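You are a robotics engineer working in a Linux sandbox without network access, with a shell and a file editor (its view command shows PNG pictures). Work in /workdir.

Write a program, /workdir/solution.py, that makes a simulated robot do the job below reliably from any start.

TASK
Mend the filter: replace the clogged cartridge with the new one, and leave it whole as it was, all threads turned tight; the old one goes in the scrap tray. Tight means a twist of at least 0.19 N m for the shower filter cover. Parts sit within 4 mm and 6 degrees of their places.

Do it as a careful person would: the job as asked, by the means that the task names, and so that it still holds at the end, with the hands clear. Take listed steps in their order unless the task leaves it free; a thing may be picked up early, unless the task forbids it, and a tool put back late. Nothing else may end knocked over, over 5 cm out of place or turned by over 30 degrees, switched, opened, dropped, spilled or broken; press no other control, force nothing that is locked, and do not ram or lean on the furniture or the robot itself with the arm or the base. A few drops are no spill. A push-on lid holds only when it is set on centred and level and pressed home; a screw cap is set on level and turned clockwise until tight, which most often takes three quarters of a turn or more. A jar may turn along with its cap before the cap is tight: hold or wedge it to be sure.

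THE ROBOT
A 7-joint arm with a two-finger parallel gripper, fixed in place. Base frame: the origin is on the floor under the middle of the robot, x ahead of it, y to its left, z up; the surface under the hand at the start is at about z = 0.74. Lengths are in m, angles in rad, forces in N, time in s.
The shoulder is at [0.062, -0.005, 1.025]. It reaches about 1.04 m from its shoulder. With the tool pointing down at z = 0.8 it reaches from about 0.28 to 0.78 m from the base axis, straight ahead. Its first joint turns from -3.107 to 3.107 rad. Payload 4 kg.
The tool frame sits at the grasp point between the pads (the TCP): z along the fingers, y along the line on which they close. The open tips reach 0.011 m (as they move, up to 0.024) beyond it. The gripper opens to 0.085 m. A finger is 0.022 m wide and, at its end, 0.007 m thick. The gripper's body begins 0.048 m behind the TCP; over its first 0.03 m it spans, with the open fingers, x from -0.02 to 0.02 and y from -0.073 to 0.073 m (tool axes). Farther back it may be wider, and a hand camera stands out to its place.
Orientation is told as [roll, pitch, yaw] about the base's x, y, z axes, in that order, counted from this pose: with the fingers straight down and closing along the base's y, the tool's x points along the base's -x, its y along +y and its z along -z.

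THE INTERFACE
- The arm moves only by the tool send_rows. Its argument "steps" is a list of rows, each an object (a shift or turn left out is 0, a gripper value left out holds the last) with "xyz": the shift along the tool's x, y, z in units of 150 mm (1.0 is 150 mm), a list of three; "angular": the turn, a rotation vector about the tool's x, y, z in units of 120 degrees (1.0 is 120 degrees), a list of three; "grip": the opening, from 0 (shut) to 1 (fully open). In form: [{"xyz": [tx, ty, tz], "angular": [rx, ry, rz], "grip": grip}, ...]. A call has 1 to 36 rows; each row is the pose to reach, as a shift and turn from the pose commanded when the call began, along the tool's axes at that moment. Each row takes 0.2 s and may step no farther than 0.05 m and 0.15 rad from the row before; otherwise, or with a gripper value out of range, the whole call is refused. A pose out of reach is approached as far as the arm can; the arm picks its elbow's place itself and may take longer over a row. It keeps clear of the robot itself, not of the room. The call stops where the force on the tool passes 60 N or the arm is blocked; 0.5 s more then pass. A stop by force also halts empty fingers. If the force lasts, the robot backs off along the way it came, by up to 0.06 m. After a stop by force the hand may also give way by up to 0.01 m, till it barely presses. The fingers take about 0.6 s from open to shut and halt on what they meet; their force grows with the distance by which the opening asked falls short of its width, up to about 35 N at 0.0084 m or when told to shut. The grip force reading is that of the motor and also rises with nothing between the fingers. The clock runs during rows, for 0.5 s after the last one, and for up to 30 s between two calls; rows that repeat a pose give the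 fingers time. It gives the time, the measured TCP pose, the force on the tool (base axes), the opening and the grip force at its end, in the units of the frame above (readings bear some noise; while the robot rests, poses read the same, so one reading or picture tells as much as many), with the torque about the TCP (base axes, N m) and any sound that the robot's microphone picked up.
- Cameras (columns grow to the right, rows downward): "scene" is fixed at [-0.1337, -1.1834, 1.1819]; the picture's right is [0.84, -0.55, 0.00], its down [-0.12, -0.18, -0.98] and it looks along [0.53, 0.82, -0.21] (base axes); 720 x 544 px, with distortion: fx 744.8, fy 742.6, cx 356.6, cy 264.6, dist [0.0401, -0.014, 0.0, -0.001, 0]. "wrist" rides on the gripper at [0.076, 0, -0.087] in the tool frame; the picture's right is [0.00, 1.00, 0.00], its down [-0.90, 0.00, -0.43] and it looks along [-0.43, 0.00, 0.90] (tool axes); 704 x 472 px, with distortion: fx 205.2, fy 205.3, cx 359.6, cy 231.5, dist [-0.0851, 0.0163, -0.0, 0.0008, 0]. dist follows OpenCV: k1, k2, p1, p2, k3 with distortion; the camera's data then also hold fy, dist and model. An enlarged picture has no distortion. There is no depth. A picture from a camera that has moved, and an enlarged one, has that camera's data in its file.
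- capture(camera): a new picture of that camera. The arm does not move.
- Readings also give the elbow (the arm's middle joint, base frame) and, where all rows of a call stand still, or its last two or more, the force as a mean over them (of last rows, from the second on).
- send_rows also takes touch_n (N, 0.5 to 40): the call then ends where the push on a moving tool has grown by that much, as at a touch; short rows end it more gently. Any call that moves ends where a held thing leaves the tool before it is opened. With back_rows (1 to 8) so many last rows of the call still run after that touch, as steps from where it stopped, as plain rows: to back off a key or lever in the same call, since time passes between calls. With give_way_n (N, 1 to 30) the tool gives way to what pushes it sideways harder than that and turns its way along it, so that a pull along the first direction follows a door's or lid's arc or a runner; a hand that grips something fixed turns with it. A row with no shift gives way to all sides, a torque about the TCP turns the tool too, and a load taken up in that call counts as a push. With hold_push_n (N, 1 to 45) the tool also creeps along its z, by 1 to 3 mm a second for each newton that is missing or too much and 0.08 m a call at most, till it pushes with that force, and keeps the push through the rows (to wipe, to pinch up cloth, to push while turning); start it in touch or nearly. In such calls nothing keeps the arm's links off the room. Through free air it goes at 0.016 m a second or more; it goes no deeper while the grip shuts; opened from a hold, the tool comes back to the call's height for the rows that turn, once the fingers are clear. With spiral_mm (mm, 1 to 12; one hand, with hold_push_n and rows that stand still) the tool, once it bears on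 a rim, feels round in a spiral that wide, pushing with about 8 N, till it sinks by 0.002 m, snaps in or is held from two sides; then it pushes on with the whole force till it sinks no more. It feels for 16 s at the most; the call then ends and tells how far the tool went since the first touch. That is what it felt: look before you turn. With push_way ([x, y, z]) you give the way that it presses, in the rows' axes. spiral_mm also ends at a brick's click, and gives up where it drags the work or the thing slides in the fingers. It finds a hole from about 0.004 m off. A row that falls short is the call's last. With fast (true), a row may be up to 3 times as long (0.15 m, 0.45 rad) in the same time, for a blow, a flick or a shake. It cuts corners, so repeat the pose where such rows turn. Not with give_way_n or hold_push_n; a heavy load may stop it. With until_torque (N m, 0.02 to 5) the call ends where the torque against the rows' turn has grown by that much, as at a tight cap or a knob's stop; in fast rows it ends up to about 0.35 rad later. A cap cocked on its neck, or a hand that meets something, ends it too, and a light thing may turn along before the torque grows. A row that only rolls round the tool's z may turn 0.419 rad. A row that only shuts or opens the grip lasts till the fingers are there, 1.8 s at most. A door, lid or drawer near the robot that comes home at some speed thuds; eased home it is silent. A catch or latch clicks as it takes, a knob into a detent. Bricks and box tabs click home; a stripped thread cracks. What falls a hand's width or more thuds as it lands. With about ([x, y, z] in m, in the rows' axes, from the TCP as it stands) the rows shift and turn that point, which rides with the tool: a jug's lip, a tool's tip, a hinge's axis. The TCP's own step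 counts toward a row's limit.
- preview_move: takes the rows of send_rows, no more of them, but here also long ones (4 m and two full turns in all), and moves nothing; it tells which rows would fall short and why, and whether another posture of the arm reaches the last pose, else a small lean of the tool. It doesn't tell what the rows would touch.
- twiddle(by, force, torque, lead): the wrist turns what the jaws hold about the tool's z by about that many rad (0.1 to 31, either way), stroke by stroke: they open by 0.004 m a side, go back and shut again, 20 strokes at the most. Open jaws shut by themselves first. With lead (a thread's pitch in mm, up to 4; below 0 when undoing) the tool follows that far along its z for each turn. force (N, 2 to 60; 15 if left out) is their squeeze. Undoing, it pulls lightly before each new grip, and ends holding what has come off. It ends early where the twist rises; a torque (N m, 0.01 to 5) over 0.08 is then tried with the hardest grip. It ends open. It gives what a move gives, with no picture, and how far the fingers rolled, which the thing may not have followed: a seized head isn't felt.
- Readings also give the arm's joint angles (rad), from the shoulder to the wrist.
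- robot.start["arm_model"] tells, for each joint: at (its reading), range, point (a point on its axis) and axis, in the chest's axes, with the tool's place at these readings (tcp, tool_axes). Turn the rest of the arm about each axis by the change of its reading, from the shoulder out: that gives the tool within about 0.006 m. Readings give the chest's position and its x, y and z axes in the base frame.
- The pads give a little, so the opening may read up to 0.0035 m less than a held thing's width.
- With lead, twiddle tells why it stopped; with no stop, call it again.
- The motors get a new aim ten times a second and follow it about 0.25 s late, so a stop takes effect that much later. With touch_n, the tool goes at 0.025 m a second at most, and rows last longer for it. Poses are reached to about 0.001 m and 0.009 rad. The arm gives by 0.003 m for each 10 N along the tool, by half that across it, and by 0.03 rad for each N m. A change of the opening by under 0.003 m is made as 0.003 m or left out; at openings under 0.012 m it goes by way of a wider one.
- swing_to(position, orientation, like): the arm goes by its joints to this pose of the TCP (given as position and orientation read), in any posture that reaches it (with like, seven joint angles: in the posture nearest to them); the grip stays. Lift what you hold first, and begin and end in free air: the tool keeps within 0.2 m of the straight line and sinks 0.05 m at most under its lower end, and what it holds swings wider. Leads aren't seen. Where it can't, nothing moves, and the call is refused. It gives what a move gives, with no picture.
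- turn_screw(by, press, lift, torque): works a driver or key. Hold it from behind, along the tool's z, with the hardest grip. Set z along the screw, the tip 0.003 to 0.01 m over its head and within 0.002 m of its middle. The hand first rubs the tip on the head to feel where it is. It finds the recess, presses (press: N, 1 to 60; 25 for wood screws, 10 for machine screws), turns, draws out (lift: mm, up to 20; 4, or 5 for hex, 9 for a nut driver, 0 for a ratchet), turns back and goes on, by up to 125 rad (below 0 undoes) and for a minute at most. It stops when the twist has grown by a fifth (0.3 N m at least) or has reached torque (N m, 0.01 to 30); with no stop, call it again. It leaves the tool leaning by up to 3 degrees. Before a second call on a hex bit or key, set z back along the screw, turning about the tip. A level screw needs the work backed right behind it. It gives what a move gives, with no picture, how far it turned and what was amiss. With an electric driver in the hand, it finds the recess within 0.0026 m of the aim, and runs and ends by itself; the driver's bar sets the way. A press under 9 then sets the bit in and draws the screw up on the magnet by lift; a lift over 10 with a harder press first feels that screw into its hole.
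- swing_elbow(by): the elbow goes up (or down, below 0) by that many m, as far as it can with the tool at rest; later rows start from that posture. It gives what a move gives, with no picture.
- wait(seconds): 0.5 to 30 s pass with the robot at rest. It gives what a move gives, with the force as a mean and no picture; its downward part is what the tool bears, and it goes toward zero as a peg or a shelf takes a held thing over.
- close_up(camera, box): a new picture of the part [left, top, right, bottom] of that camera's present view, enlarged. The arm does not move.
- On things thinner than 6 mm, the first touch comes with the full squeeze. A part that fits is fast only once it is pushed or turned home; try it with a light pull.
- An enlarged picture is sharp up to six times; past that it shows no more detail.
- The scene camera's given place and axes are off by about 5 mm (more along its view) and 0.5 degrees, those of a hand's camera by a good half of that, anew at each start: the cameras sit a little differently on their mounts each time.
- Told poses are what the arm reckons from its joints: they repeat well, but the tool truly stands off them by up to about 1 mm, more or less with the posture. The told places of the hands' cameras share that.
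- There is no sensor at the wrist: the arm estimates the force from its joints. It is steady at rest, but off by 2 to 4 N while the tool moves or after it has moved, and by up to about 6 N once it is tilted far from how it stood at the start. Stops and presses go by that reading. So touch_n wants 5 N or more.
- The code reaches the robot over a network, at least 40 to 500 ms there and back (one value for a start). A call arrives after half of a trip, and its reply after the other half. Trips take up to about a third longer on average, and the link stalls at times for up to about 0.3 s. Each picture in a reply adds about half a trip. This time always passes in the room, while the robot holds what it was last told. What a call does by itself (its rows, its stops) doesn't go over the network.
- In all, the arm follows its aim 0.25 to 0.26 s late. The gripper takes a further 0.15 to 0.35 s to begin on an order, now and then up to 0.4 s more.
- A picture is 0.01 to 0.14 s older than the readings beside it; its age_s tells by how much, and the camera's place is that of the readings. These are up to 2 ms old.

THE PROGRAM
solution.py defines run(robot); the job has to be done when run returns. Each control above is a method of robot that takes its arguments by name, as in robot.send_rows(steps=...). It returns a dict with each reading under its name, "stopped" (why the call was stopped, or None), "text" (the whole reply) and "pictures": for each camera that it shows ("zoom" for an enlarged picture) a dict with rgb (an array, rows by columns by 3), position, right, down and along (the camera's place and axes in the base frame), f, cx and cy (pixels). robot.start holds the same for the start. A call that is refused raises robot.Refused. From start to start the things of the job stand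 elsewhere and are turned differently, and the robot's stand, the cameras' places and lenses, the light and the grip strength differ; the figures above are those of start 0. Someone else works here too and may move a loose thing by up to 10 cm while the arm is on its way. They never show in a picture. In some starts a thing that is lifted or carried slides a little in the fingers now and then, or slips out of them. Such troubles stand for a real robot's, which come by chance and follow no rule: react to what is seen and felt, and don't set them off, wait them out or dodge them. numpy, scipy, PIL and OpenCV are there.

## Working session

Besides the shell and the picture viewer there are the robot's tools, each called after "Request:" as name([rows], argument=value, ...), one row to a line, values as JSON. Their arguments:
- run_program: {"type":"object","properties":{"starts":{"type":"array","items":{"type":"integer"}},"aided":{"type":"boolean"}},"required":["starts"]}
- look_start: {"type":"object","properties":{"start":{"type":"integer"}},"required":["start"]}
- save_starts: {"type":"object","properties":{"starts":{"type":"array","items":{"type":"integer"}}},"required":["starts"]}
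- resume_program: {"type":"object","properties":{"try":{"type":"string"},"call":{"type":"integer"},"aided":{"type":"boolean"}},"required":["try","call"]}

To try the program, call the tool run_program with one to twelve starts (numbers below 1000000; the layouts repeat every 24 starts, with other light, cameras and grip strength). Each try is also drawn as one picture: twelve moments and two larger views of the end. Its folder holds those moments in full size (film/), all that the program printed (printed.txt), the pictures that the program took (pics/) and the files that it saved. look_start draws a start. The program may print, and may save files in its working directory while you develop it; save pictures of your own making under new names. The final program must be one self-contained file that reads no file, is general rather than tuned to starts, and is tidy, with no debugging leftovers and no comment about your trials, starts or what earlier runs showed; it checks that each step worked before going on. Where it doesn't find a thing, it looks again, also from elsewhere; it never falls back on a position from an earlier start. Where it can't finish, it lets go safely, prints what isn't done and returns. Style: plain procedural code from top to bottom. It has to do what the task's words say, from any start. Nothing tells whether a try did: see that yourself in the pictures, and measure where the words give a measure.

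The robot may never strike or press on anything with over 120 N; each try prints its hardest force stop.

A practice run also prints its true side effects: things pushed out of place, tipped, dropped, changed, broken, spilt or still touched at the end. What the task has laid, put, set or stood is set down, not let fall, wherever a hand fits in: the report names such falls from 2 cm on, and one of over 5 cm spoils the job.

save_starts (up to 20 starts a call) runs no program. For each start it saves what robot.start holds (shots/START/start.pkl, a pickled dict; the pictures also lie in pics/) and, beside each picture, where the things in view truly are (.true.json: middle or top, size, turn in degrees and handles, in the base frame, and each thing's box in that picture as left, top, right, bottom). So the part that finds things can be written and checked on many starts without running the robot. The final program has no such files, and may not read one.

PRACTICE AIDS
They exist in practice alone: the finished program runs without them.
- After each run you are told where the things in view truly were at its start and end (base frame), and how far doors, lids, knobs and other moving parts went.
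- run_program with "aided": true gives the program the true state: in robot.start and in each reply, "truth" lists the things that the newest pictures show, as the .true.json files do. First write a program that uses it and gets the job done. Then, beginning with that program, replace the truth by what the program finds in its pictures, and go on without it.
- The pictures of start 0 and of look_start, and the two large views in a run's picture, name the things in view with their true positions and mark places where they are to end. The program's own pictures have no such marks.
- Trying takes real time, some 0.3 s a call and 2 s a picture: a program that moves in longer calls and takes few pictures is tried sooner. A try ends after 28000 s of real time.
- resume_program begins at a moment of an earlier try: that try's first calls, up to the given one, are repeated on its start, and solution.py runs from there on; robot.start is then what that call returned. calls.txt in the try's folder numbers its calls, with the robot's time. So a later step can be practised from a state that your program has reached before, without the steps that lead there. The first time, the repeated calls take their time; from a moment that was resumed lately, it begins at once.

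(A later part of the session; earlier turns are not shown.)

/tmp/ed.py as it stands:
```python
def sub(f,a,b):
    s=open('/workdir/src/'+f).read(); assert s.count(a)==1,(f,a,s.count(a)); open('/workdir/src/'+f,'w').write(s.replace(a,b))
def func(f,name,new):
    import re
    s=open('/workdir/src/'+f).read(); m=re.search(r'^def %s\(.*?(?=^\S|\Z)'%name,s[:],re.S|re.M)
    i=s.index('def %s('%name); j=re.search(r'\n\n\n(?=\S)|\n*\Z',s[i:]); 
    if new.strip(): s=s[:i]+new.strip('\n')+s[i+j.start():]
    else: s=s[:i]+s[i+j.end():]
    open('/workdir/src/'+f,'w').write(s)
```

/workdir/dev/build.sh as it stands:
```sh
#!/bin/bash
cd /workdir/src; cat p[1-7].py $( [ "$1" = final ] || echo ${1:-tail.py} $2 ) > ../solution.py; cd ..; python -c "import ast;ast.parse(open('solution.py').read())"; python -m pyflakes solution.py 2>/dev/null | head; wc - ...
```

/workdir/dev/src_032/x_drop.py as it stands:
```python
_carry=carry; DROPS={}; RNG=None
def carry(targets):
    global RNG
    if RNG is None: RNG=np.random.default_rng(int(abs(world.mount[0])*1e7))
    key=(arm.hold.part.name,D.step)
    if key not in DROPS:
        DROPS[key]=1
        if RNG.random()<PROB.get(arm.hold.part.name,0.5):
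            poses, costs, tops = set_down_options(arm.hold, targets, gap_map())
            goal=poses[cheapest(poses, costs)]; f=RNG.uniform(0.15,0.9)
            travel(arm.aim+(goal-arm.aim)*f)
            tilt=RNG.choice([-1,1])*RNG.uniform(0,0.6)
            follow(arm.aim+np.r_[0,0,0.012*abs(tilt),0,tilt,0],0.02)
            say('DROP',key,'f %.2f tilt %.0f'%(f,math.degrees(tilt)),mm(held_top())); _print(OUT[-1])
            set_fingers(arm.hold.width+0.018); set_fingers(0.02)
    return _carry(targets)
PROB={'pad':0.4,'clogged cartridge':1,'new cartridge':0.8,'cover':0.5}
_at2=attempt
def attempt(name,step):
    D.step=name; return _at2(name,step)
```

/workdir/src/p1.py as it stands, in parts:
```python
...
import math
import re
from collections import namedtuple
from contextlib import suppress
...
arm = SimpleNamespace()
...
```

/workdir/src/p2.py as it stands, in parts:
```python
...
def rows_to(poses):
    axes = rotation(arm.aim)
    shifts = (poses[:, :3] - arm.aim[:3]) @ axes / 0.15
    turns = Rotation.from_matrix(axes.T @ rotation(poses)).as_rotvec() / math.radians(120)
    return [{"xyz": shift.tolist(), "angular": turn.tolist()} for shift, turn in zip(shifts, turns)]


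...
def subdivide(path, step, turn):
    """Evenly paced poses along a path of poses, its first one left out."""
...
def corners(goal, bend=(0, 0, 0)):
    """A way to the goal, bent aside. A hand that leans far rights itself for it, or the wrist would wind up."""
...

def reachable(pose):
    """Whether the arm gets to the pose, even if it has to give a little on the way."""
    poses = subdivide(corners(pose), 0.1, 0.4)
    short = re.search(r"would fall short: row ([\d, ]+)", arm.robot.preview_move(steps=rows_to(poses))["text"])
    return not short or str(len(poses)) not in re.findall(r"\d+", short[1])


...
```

```bash
cd /workdir; cat src/p7.py src/tail.py; cat src/x_drop.py; cat dev/tr.sh
```

```text
# ---------------------------------------------------------------------------------------------
# The thread

LEFT_YAW, RIGHT_YAW = math.radians(-30), math.radians(-150)
STROKES_PER_TURN = 3
STROKE_RISE = THREAD_PITCH / STROKES_PER_TURN
COVER_DEPTH, COVER_WIDTH = COVER.grips[0]


def thread_pose(top, yaw):
    return np.r_[top + (PINCH - COVER_DEPTH) * UP, 0.0, 0.0, yaw]


def open_round_cover(top, yaw):
    """Bring the open fingers round the cover's knob."""
    set_fingers(COVER_WIDTH + 0.014)
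    reach_down(thread_pose(top, yaw))


def stroke(top, rise, from_yaw, to_yaw, turn=0.13, **options):
    """Turn the cover once from yaw to yaw, following the thread; False if the turn was stopped."""
    move(thread_pose(top, from_yaw))
    close_on(COVER, COVER_WIDTH)
    complete = follow(thread_pose(top + rise * UP, to_yaw), 0.01, turn, **options)
    if "crack" in arm.reading["text"]:
        print("The thread cracked.")
    set_fingers(COVER_WIDTH + 0.014)
    return complete


def unscrew_cover():
    """Undo the cover by its whole thread and a turn more, and see that it has risen."""
    top = find(COVER).top
    open_round_cover(top, RIGHT_YAW)
    for _ in range(STROKES_PER_TURN * (THREAD_TURNS + 1)):
        rise = np.clip(COVER.seat - top[2], 0, STROKE_RISE)
        if not stroke(top, rise, RIGHT_YAW, LEFT_YAW):
            raise Setback("the cover does not turn")
        top = top + rise * UP
        world.places[COVER.name] = Place(top)
    travel(arm.aim)
    if find(COVER).top[2] < COVER.seat - 0.002:
        raise Setback("the cover has not come loose")


def run_cover_down(top):
    """Turn the cover clockwise till it resists, more slowly towards the end."""
    open_round_cover(top, LEFT_YAW)
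    for _ in range(STROKES_PER_TURN * (THREAD_TURNS + 1) + 1):
        turn = 0.13 if top[2] > CLOSED_HEIGHT + 2.5 * STROKE_RISE else 0.06
        if not stroke(top - 0.001 * UP, -STROKE_RISE, LEFT_YAW, RIGHT_YAW, turn, until_torque=TIGHT_TWIST):
            break
        top = top - STROKE_RISE * UP
    travel(arm.aim)


def tighten_cover(top):
    """Turn on by small steps till two readings of the twist are well over what counts as tight."""
    open_round_cover(top, LEFT_YAW)
    idle = arm.reading["ft_torque"][2]
    close_on(COVER, COVER_WIDTH)
    twists = [0.0, 0.0]
    while twists[-2] < 1.25 * TIGHT_TWIST and arm.aim[5] > RIGHT_YAW:
        move(arm.aim - np.r_[0, 0, 0, 0, 0, 0.03])
        twists = sorted(twists + [arm.reading["ft_torque"][2] - idle])
    set_fingers(COVER_WIDTH + 0.014)
    travel(arm.aim)
    if twists[-2] < TIGHT_TWIST:
        raise Setback("the cover is not tight yet")
    print(f"The cover is tightened with {twists[-2]:.2f} N m.")


# ---------------------------------------------------------------------------------------------
# The job

def clear_off(part):
    """Have the part stand on the bench, off the filter; its place."""
    place = find_standing(part)
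    if not on_filter(place):
        return place
    take(part, place, parking_spots(part))
    if part is PAD and place.top[2] < PAD.seat + 0.005 and tilt_of(place.turn) < 8:
        pry_pad()
    park()
    place = find_standing(part)
    if on_filter(place):
        raise Setback(f"the {part.name} is still on the filter")
    return place


def tray_spots():
    """Spots on the tray's floor, the middle ones first."""
    tray = world.places[TRAY.name]
    offsets = square(0, 0.03, 0.01)
    tops = (tray.top + offsets @ tray.turn.T) * (1, 1, 0) + (BENCH + 0.004 + OLD.height) * UP
    return np.c_[tops, np.abs(offsets).max(1) / 0.003]


def in_tray(place):
    tray = world.places[TRAY.name]
    return np.abs((place.top - tray.top) @ tray.turn)[:2].max() < 0.045 and place.top[2] < BENCH + OLD.height + 0.01


def scrap_old_cartridge():
    find(TRAY)
    take(OLD, find_standing(OLD), tray_spots())
    lift()
    for _ in range(3):
        top, tray = carry(tray_spots()), world.places[TRAY.name]
        views = [look_wide()]
        world.places[TRAY.name] = best_of([locate(TRAY, views, tray, 0.004)]
                                          + scan_upright(TRAY, views, bench_spots(tray.top, 0.11)))
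        if apart(world.places[TRAY.name].top, tray.top) < 0.008:
            break
    set_down(top)
    place = find(OLD)
    find(TRAY)
    if not in_tray(place):
        raise Setback("the clogged cartridge is not in the tray")


def bring_over_seat(part, base):
    """Take the part and carry it over the filter, centred on base; where its top belongs."""
    target = np.array([[*base.top[:2], part.seat, 0.0]])
    take(part, clear_off(part), target)
    lift()
    return carry(target)


def is_fitted(part):
    """Whether the part sits right. If it is on the filter but amiss, it is set aside."""
    if part.name not in world.strayed and not on_filter(world.places[part.name]):
        return False
    if is_seated(part, find(part)):
        return True
    clear_off(part)
    return False


def fit_cartridge():
    if is_fitted(NEW):
        return
    put_in_seat(bring_over_seat(NEW, find(HOUSING)))
    release()
    check_seat(NEW)


def fit_pad():
    if is_fitted(PAD):
        return
    fit_cartridge()
    put_in_seat(bring_over_seat(PAD, world.places[NEW.name]))
    pose = at_height(arm.aim, measured()[2] + PAD.seat - held_top()[2])
    move(at_height(pose, pose[2] - 0.007), 0.002)
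    move(pose, 0.004)
    release()
    check_seat(PAD)


def check_seat(part):
    if not is_seated(part, find(part)):
        raise Setback(f"the {part.name} does not sit right")


def fit_cover():
    clear_off(COVER)
    fit_pad()
    put_in_seat(bring_over_seat(COVER, world.places[HOUSING.name]))
    release()
    check_seat(COVER)


def screw_cover():
    for _ in range(4):
        place = find(COVER)
        if not on_filter(place) or tilt_of(place.turn) > 4:
            fit_cover()
        elif place.top[2] > CLOSED_HEIGHT + 0.0012:
            run_cover_down(place.top)
        else:
            tighten_cover(place.top)
            return
    raise Setback("the cover does not run down its thread")


def withdraw():
    travel(np.array([0.5, world.places[HOUSING.name].top[1] + 0.1, BENCH + 0.3, 0.0, 0.0, EASY_YAW]))


def free_hand():
    """Set down what is held, if need be just where it is; then open the fingers and go up clear."""
    for _ in range(3):
        with suppress(Setback, arm.robot.Refused):
            if arm.hold:
                park()
    with suppress(Setback, arm.robot.Refused):
        if arm.hold:
            lower(BENCH, 8)
            world.strayed.add(arm.hold.part.name)
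            release()
    with suppress(Setback, arm.robot.Refused):
        set_fingers(max(arm.reading["width"] + 0.012, 0.06))
        take_easy_posture()


def attempt(name, step):
    """Do a step, starting it afresh after each setback; False if it cannot be done."""
    for _ in range(10):
        try:
            if step not in (survey, withdraw):
                look_round()
            step()
            return True
        except (Setback, arm.robot.Refused) as trouble:
            print(f"Trying to {name}: {trouble}.")
            free_hand()
    return False


STEPS = [("find the parts", survey),
         ("unscrew the cover", unscrew_cover),
         ("set the cover aside", lambda: clear_off(COVER)),
         ("set the pad aside", lambda: clear_off(PAD)),
         ("put the clogged cartridge in the tray", scrap_old_cartridge),
         ("fit the new cartridge", fit_cartridge),
         ("fit the pad", fit_pad),
         ("set the cover on", fit_cover),
         ("screw the cover tight", screw_cover),
         ("move the hand clear", withdraw)]


def run(robot):
    arm.robot, arm.reading, arm.hold = robot, robot.start, None
    arm.aim = np.r_[robot.start["position"], robot.start["orientation"]]
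    world.lens = robot.start["pictures"]["wrist"]
    axes = rotation(arm.aim)
    world.camera_eye = (world.lens["position"] - arm.aim[:3]) @ axes
    world.camera_axes = np.array([world.lens[way] for way in ("right", "down", "along")]) @ axes
    world.mount, world.fixtures, world.strayed, world.blocked_spots = np.zeros(6), None, set(), []
    world.sweep_lines = itertools.cycle((0.58, 0.52, 0.64))

    for number, (name, step) in enumerate(STEPS):
        if not attempt(name, step):
            print("Not done: " + ", ".join(name for name, _ in STEPS[number:]) + ".")
            return
    print("The filter is mended.")


# ===== development tail =====
import time, pickle, traceback
LOG=[]; OUT=[]
TN={'cover':'shower filter cover','pad':'sediment pad','housing':'shower filter housing'}
TOPOFF={'cover':0.042,'pad':0.005,'housing':0.001,'new cartridge':0.0255,'clogged cartridge':0.0255}
D=SimpleNamespace(truth={},calls=0,t0=time.time(),c0=time.process_time())
def say(*a):
    OUT.append('%3d %6.1f '%(D.calls,arm.reading['time_s'])+' '.join(str(x) for x in a))
def mm(v): return np.round(np.asarray(v)*1000,1).tolist()
def err(part,place):
    t=D.truth.get(TN.get(part.name,part.name))
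    if not t or place is None: return ''
    if part is TRAY: return 'err %s'%mm(place.top[:2]-t.get('top',t.get('centre'))[:2])
    return 'err %s true tilt %s'%(mm(place.top-place.turn[:,2]*TOPOFF[part.name]-t['centre']),t['tilt'])
def desc(part,p): return 'None' if p is None else '%s %s tilt %.1f sc %.2f %s'%(part.name,mm(p.top),tilt_of(p.turn),p.score,err(part,p))
class Spy:
    def __init__(s,r): s.r=r; s.start=r.start; s.Refused=r.Refused
    def __getattr__(s,n):
        def f(**kw):
            D.calls+=1
            r=getattr(s.r,n)(**kw)
            for t in r.get('truth') or []:
                if 'centre' in t or 'tray' in t['name'] and 'goal' not in t['name']: D.truth[t['name']]=t
            if n=='close_up':
                p=dict(r['pictures']['zoom']); p['rgb']=cv2.imencode('.jpg',p['rgb'],[1,97])[1]
                LOG.append(dict(tag=D.calls,pic=p,p=arm.reading['position'],o=arm.reading['orientation'],w=arm.reading['width'],truth=r.get('truth'),mount=world.mount.copy(),
                                hold=arm.hold and (arm.hold.part.name,arm.hold.offset,arm.hold.lean),wood=getattr(world,'wood_tint',0)))
            elif n!='preview_move':
                extra=[l for l in r['text'].split('\n') if not l.startswith(('time_s','position','orientation','wrist_force','ft_torque','width','finger_force','joint angles','elbow','chest','truth','mean force','joints allow','stops so far'))]
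                if n!='swing_to' and (r['stopped'] or extra or 'hold_push_n' in kw): say('   ',n,{k:v for k,v in kw.items() if k!='steps'},r['position'],r['orientation'],'F',r['wrist_force'],'T',r['ft_torque'],'w',r['width'],str([x for x in extra if 'stops so far' not in x]).replace('the force on the tool changed by as much as was asked; the commanded pose now lies on the row','').replace('s line, as far along as the tool got','')[:200])
            elif 'would fall short' in r: say('    preview short',r['text'][:150].replace('\n',' '))
            return r
        return f
def wrap(name,show):
    f=globals()[name]
    def g(*a,**k):
        try: r=f(*a,**k)
        except Setback as e:
            say(name,'SETBACK',e); raise
        show(r,*a); return r
    globals()[name]=g
wrap('fit',lambda r,part,v,g: say('fit',desc(part,r)))
wrap('calibrate',lambda r: say('calib',desc(COVER,r),'mount',mm(world.mount)))
wrap('gauge_hold',lambda r: say('gauge',desc(arm.hold.part,r),'off',mm(arm.hold.offset),'lean %.1f'%math.degrees(arm.hold.lean),'bias',mm(arm.hold.bias),'w',arm.reading['width']))
wrap('plan_grip',lambda r,part,*a: say('grip',part.name,mm(r[0][:3]),np.degrees(r[0][3:]).round().tolist(),'lean %.0f'%math.degrees(r[1].lean)))
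wrap('carry',lambda r,*a: say('carried',mm(r),mm(arm.aim[:3]),np.degrees(arm.aim[3:]).round().tolist()))
wrap('lower_upright',lambda r,top,*a: say('touch',r,'excess',mm(held_top()-top)))
wrap('guesses',lambda r,part,*a: [say('guess',desc(part,p)) for p in r[:4]])
def _mb(r,v):
    say('map front',round(world.front,3),[desc(PARTS[n],p) for n,p in world.places.items()]); np.save('heights.npy',height_map().astype(np.float16))
wrap('map_bench',_mb)
_lr=look_round
def look_round():
    b=dict(world.places); _lr()
    for n,p in world.places.items():
        if p is not b[n]: say('MOVED',mm(b[n].top),desc(PARTS[n],p))
_at=attempt
def attempt(name,step):
    say('==',name,'real %.0f cpu %.0f'%(time.time()-D.t0,time.process_time()-D.c0)); pickle.dump((arm.aim,{k:(v if k!='places' else {n:tuple(p) for n,p in v.items()}) for k,v in vars(world).items() if k not in('sweep_lines','lens','first_views')},name),open('state_%d.pkl'%D.calls,'wb')); return _at(name,step)
_print=print
def print(*a): say('PRINT',*a); _print(D.calls,*a)
MAIN=run
def run(robot):
    try: MAIN(Spy(robot))
    except Exception: _print(traceback.format_exc()[-700:])
    finally:
        say('end real %.0f cpu %.0f'%(time.time()-D.t0,time.process_time()-D.c0)); _print(OUT[-1])
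        pickle.dump(dict(world.lens),open('lens.pkl','wb')); pickle.dump([SimpleNamespace(**{**vars(v),'edges':{},'light':v.light.astype(np.float16)}) for v in world.first_views],open('first.pkl','wb')); pickle.dump(LOG,open('log.pkl','wb')); open('trace.txt','w').write('\n'.join(OUT)+'\n')
def restore(robot,run_dir,call):
    aim,w,name=pickle.load(open('/workdir/runs/%s/state_%d.pkl'%(run_dir,call),'rb'))
    vars(world).update(w); world.places={n:Place(*p) for n,p in w['places'].items()}; world.lens=pickle.load(open('/workdir/runs/%s/lens.pkl'%run_dir,'rb')); world.first_views=[SimpleNamespace(**{**vars(v),'light':v.light.astype(np.float32)}) for v in pickle.load(open('/workdir/runs/%s/first.pkl'%run_dir,'rb'))]; arm.robot,arm.hold,arm.aim=robot,None,aim; arm.reading=robot.wait(seconds=0.5); D.calls+=call
    return [n for n,_ in STEPS].index(name)
def go_on(first,last=99):
    for name,step in STEPS[first:last]:
        if not attempt(name,step): print('FAILED',name); return
X=SimpleNamespace(rng=None,left=None,count={})
PROB={'pad':0.5,'clogged cartridge':0.9,'new cartridge':0.9,'cover':0.8}; TILT=0.25; MAXN=2; OFFSET=0.3
_take=take
def take(part,place,targets):
    if X.rng is None: X.rng=np.random.default_rng(int(abs(world.mount[0])*1e7)+D.calls)
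    X.left=None; _take(part,place,targets); n=X.count.get(D.step,0)
    if n<MAXN and X.rng.random()<PROB[part.name]*0.6**n and not is_toppled(place): X.left=X.rng.uniform(0.02,0.34)
_pg=plan_grip
def plan_grip(part,place,targets):
    pose,hold=_pg(part,place,targets)
    if part is not PAD and not is_toppled(place) and X.rng.random()<OFFSET:
        d=np.array([X.rng.uniform(-0.011,0.011),0,-X.rng.uniform(0,0.009)]); pose=pose+np.r_[rotation(pose)@d,0,0,0]; say('OFFSET',mm(d))
    return pose,hold
_send=send
def send(rows,end,**o):
    if arm.hold and X.left is not None and 'xyz' in rows[0]:
        P=np.array([[0,0,0]]+[r['xyz'] for r in rows])*0.15; s=np.cumsum(np.linalg.norm(np.diff(P,axis=0),axis=1))
        if s[-1]>X.left and not o:
            k=int(np.searchsorted(s,X.left)); X.left=None; X.count[D.step]=X.count.get(D.step,0)+1
            tilt=X.rng.uniform(-TILT,TILT)*(X.rng.random()<0.5); hold=arm.hold
            rows=[dict(r) for r in rows[:k+1]]
            if k<2: tilt=0
            for i in range(2 if tilt else 0): rows[-1-i]['angular']=(np.array(rows[-1-i]['angular'])+[0,np.clip(tilt,-0.12*(2-i),0.12*(2-i))*(1-i/2)/2.094,0]).tolist()
            rows.append(dict(rows[-1])); rows[-2]['grip']=min((hold.width+0.016)/0.085,1)
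            try: arm.reading=arm.robot.send_rows(steps=rows)
            except arm.robot.Refused: say('no drop'); return _send(rows[:1],arm.aim)
            arm.aim=measured(); say('DROP',hold.part.name,'tilt %.0f'%math.degrees(tilt),mm(held_top()),'filter',mm(held_top()-world.places['housing'].top)[:2]); arm.reading=arm.robot.wait(seconds=1.5)
            arm.reading['text']+=' left the tool'; arm.robot.fake=True
            return _send([{'xyz':[0,0,0]}],arm.aim)
        X.left-=s[-1]
    return _send(rows,end,**o)
_g=Spy.__getattr__
def _ga(s,n):
    if n=='fake': return False
    f=_g(s,n)
    def g(**k):
        r=f(**k)
        if s.fake and n=='send_rows': s.fake=False; r['text']+=' left the tool'
        return r
    return g
Spy.__getattr__=_ga
_at2=attempt
def attempt(name,step):
    D.step=name; return _at2(name,step)
#!/bin/bash
# usage: tr.sh RUN [from call] [to call] [cols]
awk -v a=${2:-0} -v b=${3:-99999} '$1>=a && $1<=b' /workdir/runs/$1/trace.txt | grep -v "send_rows {} .*mean force" | sed -E "s/\"joints allow[^\"]*\",? ?//; s/ +/ /g" | cut -c1-${4:-200}
```

```bash
cd /workdir; cat /tmp/ed.py; cat > /tmp/e7.py <<'EOF'
import sys; sys.path.insert(0,'/tmp')
from ed import *
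func('p2.py','reachable','''def reachable(pose):
    poses = subdivide(corners(pose), 0.1, 0.4)
    return "would fall short" not in arm.robot.preview_move(steps=rows_to(poses))
''')
sub('p1.py','import re\n','')
EOF
grep -n "reachable" -A6 dev/src_032/p2.py; grep -h "preview short" runs/03[2-4]*/trace.txt | head -8
```

```text
def sub(f,a,b):
    s=open('/workdir/src/'+f).read(); assert s.count(a)==1,(f,a,s.count(a)); open('/workdir/src/'+f,'w').write(s.replace(a,b))
def func(f,name,new):
    import re
    s=open('/workdir/src/'+f).read(); m=re.search(r'^def %s\(.*?(?=^\S|\Z)'%name,s[:],re.S|re.M)
    i=s.index('def %s('%name); j=re.search(r'\n\n\n(?=\S)|\n*\Z',s[i:]); 
    if new.strip(): s=s[:i]+new.strip('\n')+s[i+j.start():]
    else: s=s[:i]+s[i+j.end():]
    open('/workdir/src/'+f,'w').write(s)
96:def reachable(pose):
97-    poses = subdivide(np.array([arm.aim, pose]), 0.1, 0.4)
98-    return "would fall short" not in arm.robot.preview_move(steps=rows_to(poses))
99-
100-
101-def held_top():
102-    pose = measured()
173  348.7     preview short would fall short: row 2, 3, 4, 5, 6, 7, 8 (row 2: joint 4 at its end (1 is at the shoulder); short by 0.007 m and 0.209 rad; another posture of the ar
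174  348.7     preview short would fall short: row 3, 4, 5, 6, 7, 8, 9, 10 (row 3: joint 4 at its end (1 is at the shoulder); short by 0.005 m and 0.105 rad; no clear posture reac
199  391.1     preview short would fall short: row 3, 4, 5, 6, 7, 8, 9 (row 3: joint 4 at its end (1 is at the shoulder); short by 0.01 m and 0.314 rad; another posture of the arm
200  391.1     preview short would fall short: row 3, 4, 5, 6, 7, 8, 9, 10 (row 3: joint 4 at its end (1 is at the shoulder); short by 0.004 m and 0.105 rad; another posture of th
217  419.8     preview short would fall short: row 3, 4, 5, 6, 7, 8, 9 (row 3: joint 4 at its end (1 is at the shoulder); short by 0.011 m and 0.314 rad; no clear posture reaches 
218  419.8     preview short would fall short: row 3, 4, 5, 6, 7, 8, 9, 10 (row 3: joint 4 at its end (1 is at the shoulder); short by 0.005 m and 0.105 rad; no clear posture reac
249  435.1     preview short would fall short: row 4, 5 (row 4: joint 4 at its end (1 is at the shoulder); short by 0.008 m and 0.279 rad; another posture of the arm reaches the l
250  435.1     preview short would fall short: row 4, 5, 6 (row 4: joint 4 at its end (1 is at the shoulder); short by 0.006 m and 0.209 rad; another posture of the arm reaches th
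```

```bash
cd /workdir; python /tmp/e7.py; dev/build.sh
```

```text
1398 solution.py
```

Request:
run_program(starts=[88,89,90,91,96,97], aided=true)

```text
start 88: the program ran to its end; ended at 893 s after 537 calls; force stops 0; side effects: none; picture: runs/035_start88/film.png
truly, at the start (base frame, m): new cartridge middle [0.51, -0.293, 0.773], turned -51.0 degrees; shower filter cover middle [0.565, -0.1, 0.827], turned -90.0 degrees; scrap tray top [0.57, 0.22, 0.744], turned -90.0 degrees; scrap tray middle [0.57, 0.22, 0.755], turned -90.0 degrees; shower filter housing middle [0.565, -0.1, 0.772], turned -90.0 degrees
truly, at the end (base frame, m): shower filter cover middle [0.565, -0.1, 0.827], turned -101.0 degrees; clogged cartridge middle [0.569, 0.221, 0.777], turned -77.0 degrees; scrap tray top [0.57, 0.22, 0.744], turned -90.0 degrees; shower filter housing middle [0.565, -0.1, 0.772], turned -94.0 degrees; scrap tray middle [0.57, 0.22, 0.755], turned -90.0 degrees
203 Trying to put the clogged cartridge in the tray: the clogged cartridge slipped out of the fingers.
536 The cover is tightened with 0.55 N m.
537 The filter is mended.
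537  893.2 end real 1141 cpu 129

start 89: the program ran to its end; ended at 808 s after 502 calls; force stops 0; side effects: none; picture: runs/035_start89/film.png
truly, at the start (base frame, m): new cartridge middle [0.621, -0.251, 0.773], turned 134.0 degrees; shower filter cover middle [0.715, 0.0, 0.827], turned -90.0 degrees; scrap tray top [0.72, 0.32, 0.744], turned -90.0 degrees; shower filter housing middle [0.715, 0.0, 0.772], turned -90.0 degrees; scrap tray middle [0.72, 0.32, 0.755], turned -90.0 degrees
truly, at the end (base frame, m): shower filter cover middle [0.715, 0.0, 0.827], turned -94.0 degrees; clogged cartridge middle [0.72, 0.321, 0.777], turned -132.0 degrees; scrap tray top [0.72, 0.32, 0.744], turned -90.0 degrees; shower filter housing middle [0.715, 0.0, 0.772], turned -93.0 degrees; scrap tray middle [0.72, 0.32, 0.755], turned -90.0 degrees
501 The cover is tightened with 0.62 N m.
502 The filter is mended.
502  807.5 end real 1123 cpu 87

start 90: the program ran to its end; ended at 1000 s after 454 calls; force stops 0; side effects: none; picture: runs/035_start90/film.png
truly, at the start (base frame, m): new cartridge middle [0.622, -0.151, 0.773], turned 61.0 degrees; shower filter cover middle [0.715, 0.0, 0.827], turned -90.0 degrees; scrap tray top [0.72, 0.32, 0.744], turned -90.0 degrees; shower filter housing middle [0.715, 0.0, 0.772], turned -90.0 degrees; leaflet middle [0.831, -0.278, 0.873], turned -83.0 degrees
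truly, at the end (base frame, m): shower filter cover middle [0.715, 0.0, 0.827], turned -104.0 degrees; clogged cartridge middle [0.722, 0.321, 0.777], turned -133.0 degrees; scrap tray top [0.72, 0.32, 0.744], turned -90.0 degrees; shower filter housing middle [0.715, 0.0, 0.772], turned -94.0 degrees; scrap tray middle [0.72, 0.32, 0.755], turned -90.0 degrees
453 The cover is tightened with 0.99 N m.
454 The filter is mended.
454  999.8 end real 1156 cpu 85

start 91: the program ran to its end; ended at 1563 s after 855 calls; force stops 0; side effects: sf cover on the floor; picture: runs/035_start91/film.png
truly, at the start (base frame, m): new cartridge middle [0.616, -0.161, 0.773], turned 1.0 degrees; shower filter cover middle [0.665, -0.05, 0.827], turned -90.0 degrees; scrap tray top [0.67, 0.27, 0.744], turned -90.0 degrees; scrap tray middle [0.67, 0.27, 0.755], turned -90.0 degrees; short divider middle [0.655, 0.555, 0.765], turned -90.0 degrees
truly, at the end (base frame, m): new cartridge middle [0.664, -0.049, 0.805], turned 2.0 degrees; sediment pad middle [0.663, -0.049, 0.836], turned 179.0 degrees; shower filter cover middle [0.367, -0.079, 0.038], turned 119.0 degrees; clogged cartridge middle [0.671, 0.271, 0.777], turned -132.0 degrees; scrap tray top [0.67, 0.27, 0.744], turned -90.0 degrees; shower filter housing middle [0.665, -0.05, 0.772], turned -87.0 degrees
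352 Trying to set the cover on: the cover slipped out of the fingers.
406 Trying to set the cover on: the cover is not to be seen.
460 Trying to set the cover on: the cover is not to be seen.
514 Trying to set the cover on: the cover is not to be seen.
581 Trying to set the cover on: the cover is not to be seen.
635 Trying to set the cover on: the cover is not to be seen.
689 Trying to set the cover on: the cover is not to be seen.
743 Trying to set the cover on: the cover is not to be seen.
797 Trying to set the cover on: the cover is not to be seen.
851 Trying to set the cover on: the cover is not to be seen.
855 Not done: set the cover on, screw the cover tight, move the hand clear.
855 1563.4 end real 2025 cpu 614

start 96: the program ran to its end; ended at 936 s after 523 calls; force stops 0; side effects: none; picture: runs/035_start96/film.png
truly, at the start (base frame, m): new cartridge middle [0.517, -0.099, 0.773], turned 66.0 degrees; shower filter cover middle [0.615, -0.05, 0.827], turned -90.0 degrees; scrap tray top [0.62, 0.27, 0.744], turned -90.0 degrees; scrap tray middle [0.62, 0.27, 0.755], turned -90.0 degrees; long divider middle [0.5, 0.615, 0.765], turned -90.0 degrees; short divider middle [0.605, 0.555, 0.765], turned -90.0 degrees
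truly, at the end (base frame, m): shower filter cover middle [0.615, -0.05, 0.827], turned -77.0 degrees; clogged cartridge middle [0.619, 0.271, 0.777], turned -37.0 degrees; scrap tray top [0.62, 0.27, 0.744], turned -90.0 degrees; shower filter housing middle [0.615, -0.05, 0.772], turned -94.0 degrees; scrap tray middle [0.62, 0.27, 0.755], turned -90.0 degrees
369 Trying to set the cover on: the cover has moved.
522 The cover is tightened with 0.51 N m.
523 The filter is mended.
523  935.4 end real 1222 cpu 148

start 97: the program ran to its end; ended at 785 s after 448 calls; force stops 0; side effects: none; picture: runs/035_start97/film.png
truly, at the start (base frame, m): new cartridge middle [0.5, 0.017, 0.773], turned -44.0 degrees; shower filter cover middle [0.615, 0.05, 0.827], turned -90.0 degrees; scrap tray top [0.62, 0.37, 0.744], turned -90.0 degrees; leaflet middle [0.772, -0.173, 0.873], turned -89.0 degrees; shower filter housing middle [0.615, 0.05, 0.772], turned -90.0 degrees
truly, at the end (base frame, m): shower filter cover middle [0.615, 0.05, 0.827], turned -98.0 degrees; clogged cartridge middle [0.62, 0.373, 0.777], turned -43.0 degrees; scrap tray top [0.62, 0.37, 0.744], turned -90.0 degrees; shower filter housing middle [0.615, 0.05, 0.772], turned -94.0 degrees; scrap tray middle [0.62, 0.37, 0.755], turned -90.0 degrees
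447 The cover is tightened with 0.53 N m.
448 The filter is mended.
448  784.8 end real 1022 cpu 86
```

```bash
cd /workdir; dev/tr.sh 035_start91 315 410 230; echo; dev/tr.sh 035_start88 180 290 200; echo; dev/tr.sh 035_start90 420 460
```

```text
316 547.6 fit pad [664.0, -48.8, 840.7] tilt 0.4 sc 0.53 err [1.0, 0.2, -0.3] true tilt 0
316 547.6 == set the cover on real 713 cpu 71
326 563.1 fit cover [590.8, 83.5, 822.0] tilt 0.3 sc 0.46 err [0.8, -0.3, -2.0] true tilt 0
332 569.3 fit pad [663.7, -49.0, 840.5] tilt 0.4 sc 0.51 err [0.8, 0.0, -0.5] true tilt 0
338 574.1 fit cover [590.7, 83.7, 822.0] tilt 0.3 sc 0.46 err [0.7, -0.1, -2.0] true tilt 0
339 574.1 grip cover [590.7, 83.6, 826.5] [0.0, 0.0, -90.0] lean 0
347 588.3 gauge cover [590.7, 83.6, 822.7] tilt 0.6 sc 0.49 err [-0.4, -0.0, -1.3] true tilt 0 off [-0.1, 0.1, 3.4] lean -0.4 bias 0.0 w 0.044
350 592.5 gauge cover [590.2, 83.3, 841.6] tilt 0.6 sc 0.49 err [0.1, 0.7, -0.3] true tilt 0 off [-0.1, -0.0, 3.2] lean -0.4 bias -0.1 w 0.044
352 592.5 send_rows {} [0.6165, 0.0375, 0.9051] [0.0, 0.005, -1.569] F [0.4, 1.6, -1.4] T [-0.24, 0.12, -0.02] w 0.0296 ['stopped in row 5: the held thing left the tool; the commanded pose is now the measured one']
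352 595.6 carry SETBACK the cover slipped out of the fingers
352 595.6 PRINT Trying to set the cover on: the cover slipped out of the fingers.
353 595.6 send_rows {} [0.6165, 0.0372, 0.905] [-0.002, 0.003, -1.569] F [-2.2, 0.5, 0.0] T [-0.03, -0.23, -0.04] w 0.06 ['heard: thud, thud']
369 622.8 guess cover [647.7, -12.5, 902.0] tilt 16.3 sc 0.20 err [284.8, 55.5, 823.7] true tilt 116
369 622.8 guess cover [646.6, -48.2, 911.0] tilt 15.0 sc 0.18 err [287.1, 22.8, 832.4] true tilt 116
369 622.8 guess cover [707.0, 234.4, 760.0] tilt 115.2 sc 0.15 err [377.9, 316.1, 739.9] true tilt 116
369 622.8 guess cover [682.1, 270.6, 823.0] tilt 0.0 sc 0.14 err [315.1, 349.6, 743.0] true tilt 116
375 658.0 fit None
381 664.3 fit None
388 678.8 fit None
394 687.2 fit None
400 693.5 fit None
406 699.6 fit None
406 699.6 PRINT Trying to set the cover on: the cover is not to be seen.

183 347.7 fit scrap tray [570.4, 219.9, 768.9] tilt 0.0 sc 0.62 err [0.4, -0.1]
189 354.8 fit clogged cartridge [565.6, -101.5, 830.2] tilt 0.0 sc 0.56 err [0.6, -0.5, -0.3] true tilt 0
190 354.8 grip clogged cartridge [565.6, -101.5, 826.2] [0.0, 0.0, -90.0] lean 0
198 366.6 gauge clogged cartridge [567.1, -99.6, 830.8] tilt 0.7 sc 0.43 err [1.0, 1.8, -0.7] true tilt 0 off [1.8, 1.0, -4.5] lean -0.5 bias 0.0 w 0.0541
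201 370.3 gauge clogged cartridge [567.0, -100.7, 870.5] tilt 0.5 sc 0.45 err [0.9, 0.1, -1.0] true tilt 1 off [-0.9, 0.9, -4.1] lean 0.5 bias 1.9 w 0.0541
203 370.3 send_rows {} [0.5659, 0.0037, 0.853] [0.002, 0.005, -1.407] F [1.0, 0.3, 0.2] T [0.08, 0.22, 0.09] w 0.0 ['stopped in row 6: the held thing left the tool; the commanded pose is now the measu
203 373.0 carry SETBACK the clogged cartridge slipped out of the fingers
203 373.0 PRINT Trying to put the clogged cartridge in the tray: the clogged cartridge slipped out of the fingers.
217 393.5 fit scrap tray [570.4, 219.8, 768.6] tilt 0.0 sc 0.60 err [0.4, -0.2]
226 404.9 guess clogged cartridge [567.7, -71.8, 840.0] tilt 30.0 sc 0.30 err [-24.5, -132.5, 50.9] true tilt 90
226 404.9 guess clogged cartridge [563.8, -84.8, 840.0] tilt 15.0 sc 0.30 err [-26.5, -139.4, 48.4] true tilt 90
226 404.9 guess clogged cartridge [597.3, 70.9, 767.0] tilt 90.0 sc 0.25 err [-1.0, -1.6, 0.0] true tilt 90
226 404.9 guess clogged cartridge [493.1, 1.9, 799.0] tilt 0.0 sc 0.20 err [-97.9, -46.1, 6.5] true tilt 90
232 439.2 fit clogged cartridge [566.3, -72.1, 839.7] tilt 31.6 sc 0.32 err [-28.2, -133.0, 51.0] true tilt 90
238 443.4 fit clogged cartridge [565.8, -97.5, 834.6] tilt 8.5 sc 0.44 err [-28.9, -146.0, 42.3] true tilt 90
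239 443.4 preview short would fall short: row 9 (row 9: joint 7 at its end (1 is at the shoulder); short by 0.003 m and 0.401 rad; another posture of the arm reaches the last
240 443.4 preview short would fall short: row 10 (row 10: joint 7 at its end (1 is at the shoulder); short by 0.001 m and 0.419 rad; another posture of the arm reaches the la
241 443.4 preview short would fall short: row 10 (row 10: joint 6, 7 at its end (1 is at the shoulder); short by 0.001 m and 0.419 rad; another posture of the arm reaches the
242 443.4 preview short would fall short: row 9, 10 (row 9: joint 7 at its end (1 is at the shoulder); short by 0.001 m and 0.506 rad; another posture of the arm reaches the 
243 443.4 preview short would fall short: row 9, 10 (row 9: joint 7 at its end (1 is at the shoulder); short by 0.001 m and 0.436 rad; another posture of the arm reaches the 
244 443.4 preview short would fall short: row 9, 10 (row 9: joint 6, 7 at its end (1 is at the shoulder); short by 0.002 m and 0.524 rad; another posture of the arm reaches t
245 443.4 preview short would fall short: row 9, 10 (row 9: joint 7 at its end (1 is at the shoulder); short by 0.002 m and 0.524 rad; another posture of the arm reaches the 
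246 443.4 preview short would fall short: row 9, 10 (row 9: joint 7 at its end (1 is at the shoulder); short by 0.001 m and 0.419 rad; another posture of the arm reaches the 
254 458.2 fit clogged cartridge [598.1, 72.4, 766.0] tilt 89.7 sc 0.33 err [-0.3, -0.0, -1.1] true tilt 90
255 458.2 grip clogged cartridge [593.9, 58.4, 776.6] [0.0, -35.0, -107.0] lean 55
263 474.0 gauge clogged cartridge [597.4, 73.0, 766.3] tilt 89.6 sc 0.00 err [-0.1, 0.6, -0.9] true tilt 90 off [18.0, 0.0, 0.4] lean 55.0 bias 0.0 w 0.0541
265 477.2 gauge clogged cartridge [597.9, 72.4, 810.2] tilt 89.9 sc 0.00 err [0.5, 1.0, -0.9] true tilt 90 off [18.0, 0.0, 0.4] lean 55.0 bias 0.2 w 0.0541
267 485.0 carried [640.6, 65.0, 799.0] [630.3, 62.3, 828.5] [0.0, 55.0, -165.0]
267 485.0 gauge clogged cartridge [640.2, 65.9, 842.4] tilt 0.3 sc 0.00 err [0.1, 0.9, -0.1] true tilt 1 off [18.0, 0.0, 0.4] lean 55.0 bias 0.2 w 0.0541
271 488.6 send_rows {'touch_n': 8} [0.6315, 0.063, 0.7848] [0.002, 0.971, -2.876] F [0.0, 2.2, 1.7] T [-0.15, 0.39, -0.13] w 0.0541 ["stopped in row 14: '"]
271 491.9 touch True excess [1.1, 0.7, 0.5]
280 502.8 fit clogged cartridge [640.4, 64.5, 796.6] tilt 0.6 sc 0.44 err [0.6, -0.5, -1.9] true tilt 0
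281 502.8 grip clogged cartridge [640.4, 64.5, 792.6] [1.0, 0.0, -96.0] lean 0

433 956.1 send_rows {'until_torque': 0.4} [0.7151, -0.0002, 0.8727] [0.005, -0.003, -0.684] F [-0.6, -1.4, 0.3] T [0.13, -0.16, 0.14] w 0.044 ['stopped in row 5: the torque grew by the amount asked; t
442 972.7 fit cover [715.1, -0.1, 869.0] tilt 0.3 sc 0.49 err [0.1, -0.3, -0.0] true tilt 0
453 996.7 PRINT The cover is tightened with 0.99 N m.
453 996.7 == move the hand clear real 1154 cpu 85
454 999.8 PRINT The filter is mended.
454 999.8 end real 1156 cpu 85
```

View /workdir/runs/035_start91/film.png

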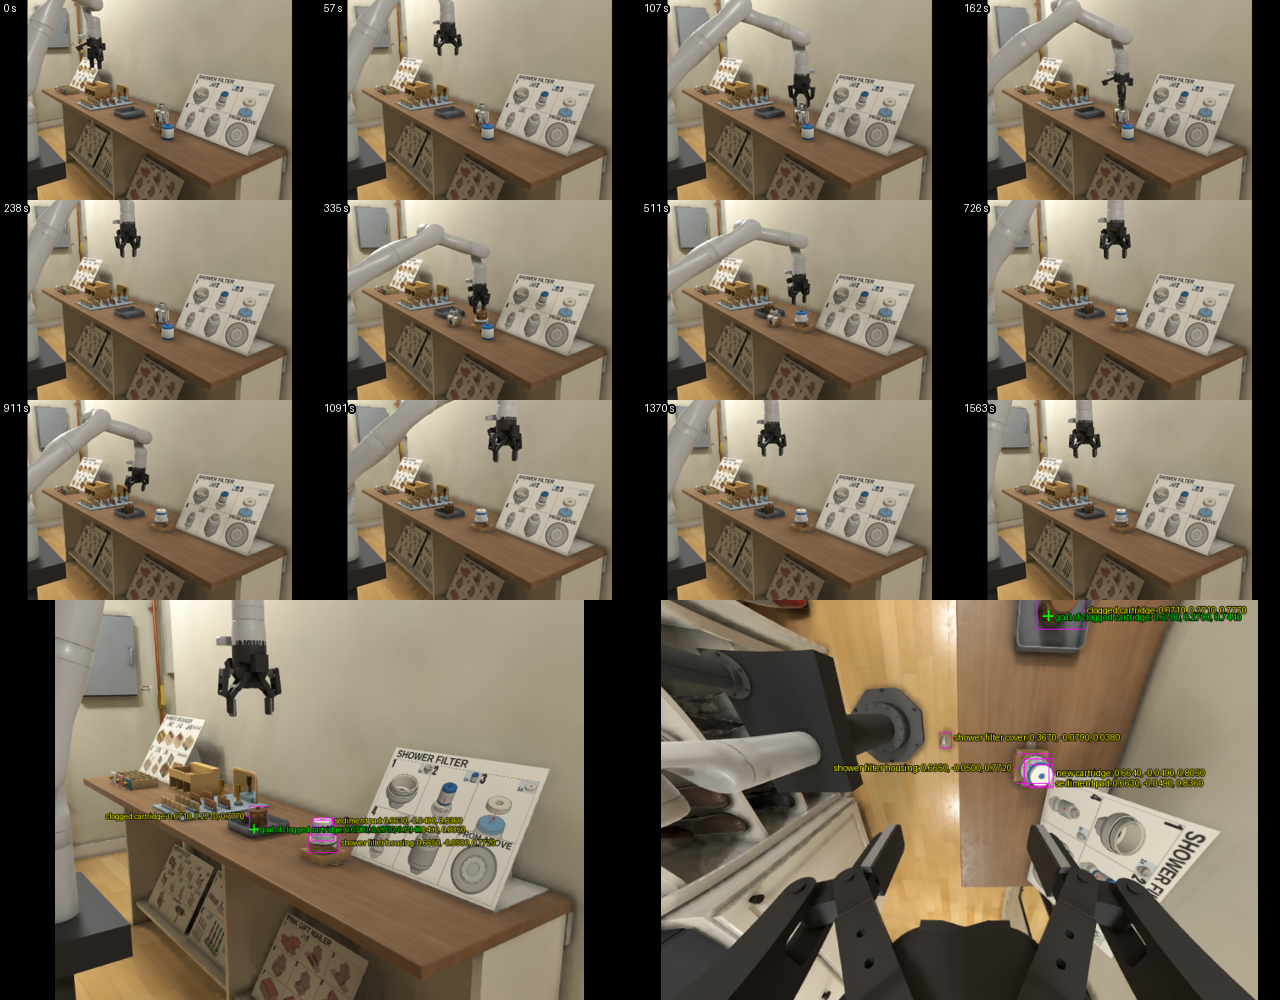

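```bash
cd /workdir; cat src/x_fall.py; ls runs | grep ^034; grep -h "FALL\|DROP\|PRINT" runs/034*/trace.txt | cut -c1-220; echo; grep -l "slipped" runs/0[0-3]*/printed.txt | while read f; do echo $f; grep slipped $f | head -3; done
```

```text
def MAIN(robot):
    restore(robot,'033_start84',146)
    for part,h,tilt in [(COVER,0.04,0),(COVER,0.04,3),(COVER,0.04,-6),(COVER,0.025,6),(COVER,0.025,-12),(COVER,0.04,10),(NEW,0.04,0),(NEW,0.04,5),(NEW,0.04,-10),(NEW,0.025,10),(COVER,0.06,0),(COVER,0.06,3),(COVER,0.09,0),(NEW,0.09,3)]:
        for _ in range(4):
            try:
                place=find_standing(part); take(part,place,parking_spots(part)); lift(); top=carry(parking_spots(part))
                move(at_height(arm.aim,arm.aim[2]+h-0.04)+np.r_[0,0,0.04*abs(math.radians(tilt)),0,math.radians(tilt),0],0.01)
                b=held_top(); w=arm.hold.width; arm.hold=None; world.places[part.name]=Place(top); set_fingers(w+0.018); travel(arm.aim); arm.robot.wait(seconds=2); look_wide()
                t=D.truth[TN.get(part.name,part.name)]; _print('FALL',part.name,h,tilt,'->',t['tilt'],mm(np.array(t['centre'])-b)[:2]); say('FALL',part.name,h,tilt,'->',t['tilt'],mm(np.array(t['centre'])-b)[:2])
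                break
            except Setback as e:
                print(e); free_hand(); look_round()
034_start84
173  394.1 FALL cover 0.04 0 -> 0 [9.5, 7.8]
198  430.7 FALL cover 0.04 3 -> 116 [-77.6, 124.7]
272  634.3 PRINT the arm does not get through
419  861.5 PRINT the arm does not get through
493 1037.4 FALL cover 0.04 -6 -> 122 [-12.6, -185.3]
534 1126.3 PRINT the open fingers met something
577 1230.1 PRINT the cover has moved
639 1348.7 PRINT the fingers did not close on the cover
682 1452.1 PRINT the open fingers met something
727 1559.6 PRINT the fingers did not close on the cover
810 1693.2 PRINT the fingers did not close on the cover
848 1790.6 PRINT the open fingers met something
900 1910.5 PRINT the open fingers met something
936 2006.3 PRINT the open fingers met something
987 2131.3 PRINT the fingers did not close on the cover
1036 2241.7 PRINT the open fingers met something
1084 2364.0 PRINT the fingers did not close on the cover
1119 2421.5 FALL new cartridge 0.04 0 -> 0 [-9.7, 16.1]
1137 2449.5 PRINT the new cartridge slipped out of the fingers
1181 2545.1 FALL new cartridge 0.04 5 -> 0 [-0.4, 17.4]
1207 2580.5 FALL new cartridge 0.04 -10 -> 0 [-1.4, -28.1]
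1235 2620.2 FALL new cartridge 0.025 10 -> 0 [2.1, 20.6]
1275 2712.4 PRINT the fingers did not close on the cover
1323 2816.7 PRINT the fingers did not close on the cover
1413 2974.5 PRINT the cover has moved
1467 3136.8 PRINT the cover has moved
1515 3239.3 PRINT the fingers did not close on the cover
1564 3341.5 PRINT the open fingers met something
1626 3439.6 PRINT the cover has moved
1661 3539.5 PRINT the open fingers met something
1757 3713.0 PRINT the open fingers met something
1820 3811.7 PRINT the cover has moved
1869 3912.0 PRINT the open fingers met something
1961 4069.8 PRINT the cover has moved
1994 4122.9 FALL new cartridge 0.09 3 -> 0 [-2.5, 25.0]

runs/021_start0/printed.txt
128 Trying to set the cover aside: the cover slipped out of the fingers.
runs/022_start2/printed.txt
123 Trying to set the cover aside: the cover slipped out of the fingers.
runs/024_start4/printed.txt
348 Trying to fit the pad: the pad slipped out of the fingers.
runs/027_start56/printed.txt
250 Trying to fit the new cartridge: the new cartridge slipped out of the fingers.
372 Trying to fit the pad: the pad slipped out of the fingers.
runs/031_start54/printed.txt
120 Trying to set the cover aside: the cover slipped out of the fingers.
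runs/031_start55/printed.txt
121 Trying to set the cover aside: the cover slipped out of the fingers.
runs/031_start57/printed.txt
119 Trying to set the cover aside: the cover slipped out of the fingers.
runs/031_start59/printed.txt
120 Trying to set the cover aside: the cover slipped out of the fingers.
260 Trying to set the pad aside: the pad slipped out of the fingers.
308 Trying to put the clogged cartridge in the tray: the clogged cartridge slipped out of the fingers.
runs/032_start79/printed.txt
165 Trying to set the pad aside: the pad slipped out of the fingers.
runs/032_start81/printed.txt
360 Trying to set the cover on: the cover slipped out of the fingers.
runs/033_start83/printed.txt
121 Trying to set the cover aside: the cover slipped out of the fingers.
574 Trying to fit the new cartridge: the new cartridge slipped out of the fingers.
664 Trying to fit the new cartridge: the new cartridge slipped out of the fingers.
runs/033_start84/printed.txt
124 Trying to set the cover aside: the cover slipped out of the fingers.
175 Trying to set the pad aside: the pad slipped out of the fingers.
278 Trying to fit the new cartridge: the new cartridge slipped out of the fingers.
runs/033_start85/printed.txt
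120 Trying to set the cover aside: the cover slipped out of the fingers.
352 Trying to put the clogged cartridge in the tray: the clogged cartridge slipped out of the fingers.
441 Trying to put the clogged cartridge in the tray: the clogged cartridge slipped out of the fingers.
runs/033_start87/printed.txt
212 Trying to put the clogged cartridge in the tray: the clogged cartridge slipped out of the fingers.
257 Trying to put the clogged cartridge in the tray: the clogged cartridge slipped out of the fingers.
runs/034_start84/printed.txt
1137 the new cartridge slipped out of the fingers
runs/035_start88/printed.txt
203 Trying to put the clogged cartridge in the tray: the clogged cartridge slipped out of the fingers.
runs/035_start91/printed.txt
352 Trying to set the cover on: the cover slipped out of the fingers.
```

```bash
cd /workdir; cat src/x_strip.py; grep -il "crack" runs/*/printed.txt runs/*/trace.txt 2>/dev/null | head; ls runs | tr '\n' ' '; grep -h "tightened" runs/*/printed.txt | awk '{print $(NF-2)}' | sort -n | tr '\n' ' '
```

```text
def strip():
    top=world.places[COVER.name].top
    open_round_cover(top, LEFT_YAW)
    say('idle',arm.reading['ft_torque'])
    close_on(COVER, COVER_WIDTH)
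    say('closed',arm.reading['ft_torque'],arm.reading['finger_force'])
    for i in range(30):
        move(arm.aim - np.r_[0, 0, 0, 0, 0, 0.02 if i<15 else 0.05])
        say('aim %.3f'%arm.aim[5],arm.reading['orientation'][2],arm.reading['ft_torque'],arm.reading['width'],'crack' in arm.reading['text'])
    set_fingers(COVER_WIDTH + 0.014)
    say('open',arm.reading['ft_torque'])
    travel(arm.aim)
STEPS[:]=[STEPS[0],('strip',strip)]
002_start0 003_start0 004_start0 005_start0 006_start0 007_start0 008_start0 009_start0 010_start0 011_start0 012_start0 013_start0 014_start0 015_start0 016_start1 016_start10 017_start1 018_start10 018_start18 018_start2 018_start3 018_start4 018_start5 018_start6 018_start7 019_start0 019_start1 019_start10 019_start12 019_start14 019_start16 019_start18 019_start2 019_start3 019_start4 019_start5 019_start8 020_start0 021_start0 021_start4 022_start0 022_start2 022_start4 023_start0 023_start2 023_start4 024_start0 024_start2 024_start4 025_start24 025_start25 025_start26 025_start27 025_start28 025_start29 025_start30 025_start31 025_start32 025_start33 026_start34 026_start35 027_start49 027_start51 027_start53 027_start56 027_start58 027_start62 028_start53 029_start53 030_start53 031_start54 031_start55 031_start57 031_start59 032_start72 032_start74 032_start76 032_start78 032_start79 032_start81 033_start83 033_start84 033_start85 033_start87 034_start84 035_start88 035_start89 035_start90 035_start91 035_start96 035_start97 0.43 0.44 0.50 0.50 0.51 0.51 0.52 0.53 0.55 0.58 0.59 0.61 0.62 0.64 0.65 0.65 0.66 0.99 
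```

```bash
cd /workdir; tail -25 runs/035_start90/calls.txt | cut -c1-260
```

```text
430 949.2 s send_rows
431 954.0 s send_rows
432 956.1 s send_rows
433 958.3 s send_rows
434 960.0 s send_rows
435 961.9 s send_rows
436 963.7 s send_rows
437 964.3 s preview_move
438 968.0 s send_rows
439 968.6 s close_up
440 969.4 s preview_move
441 972.7 s send_rows
442 973.3 s close_up
443 975.7 s send_rows
444 979.1 s send_rows
445 980.7 s send_rows
446 984.5 s send_rows
447 986.6 s send_rows
448 988.3 s send_rows
449 989.9 s send_rows
450 991.6 s send_rows
451 993.2 s send_rows
452 995.0 s send_rows
453 996.7 s send_rows
454 999.8 s send_rows
```

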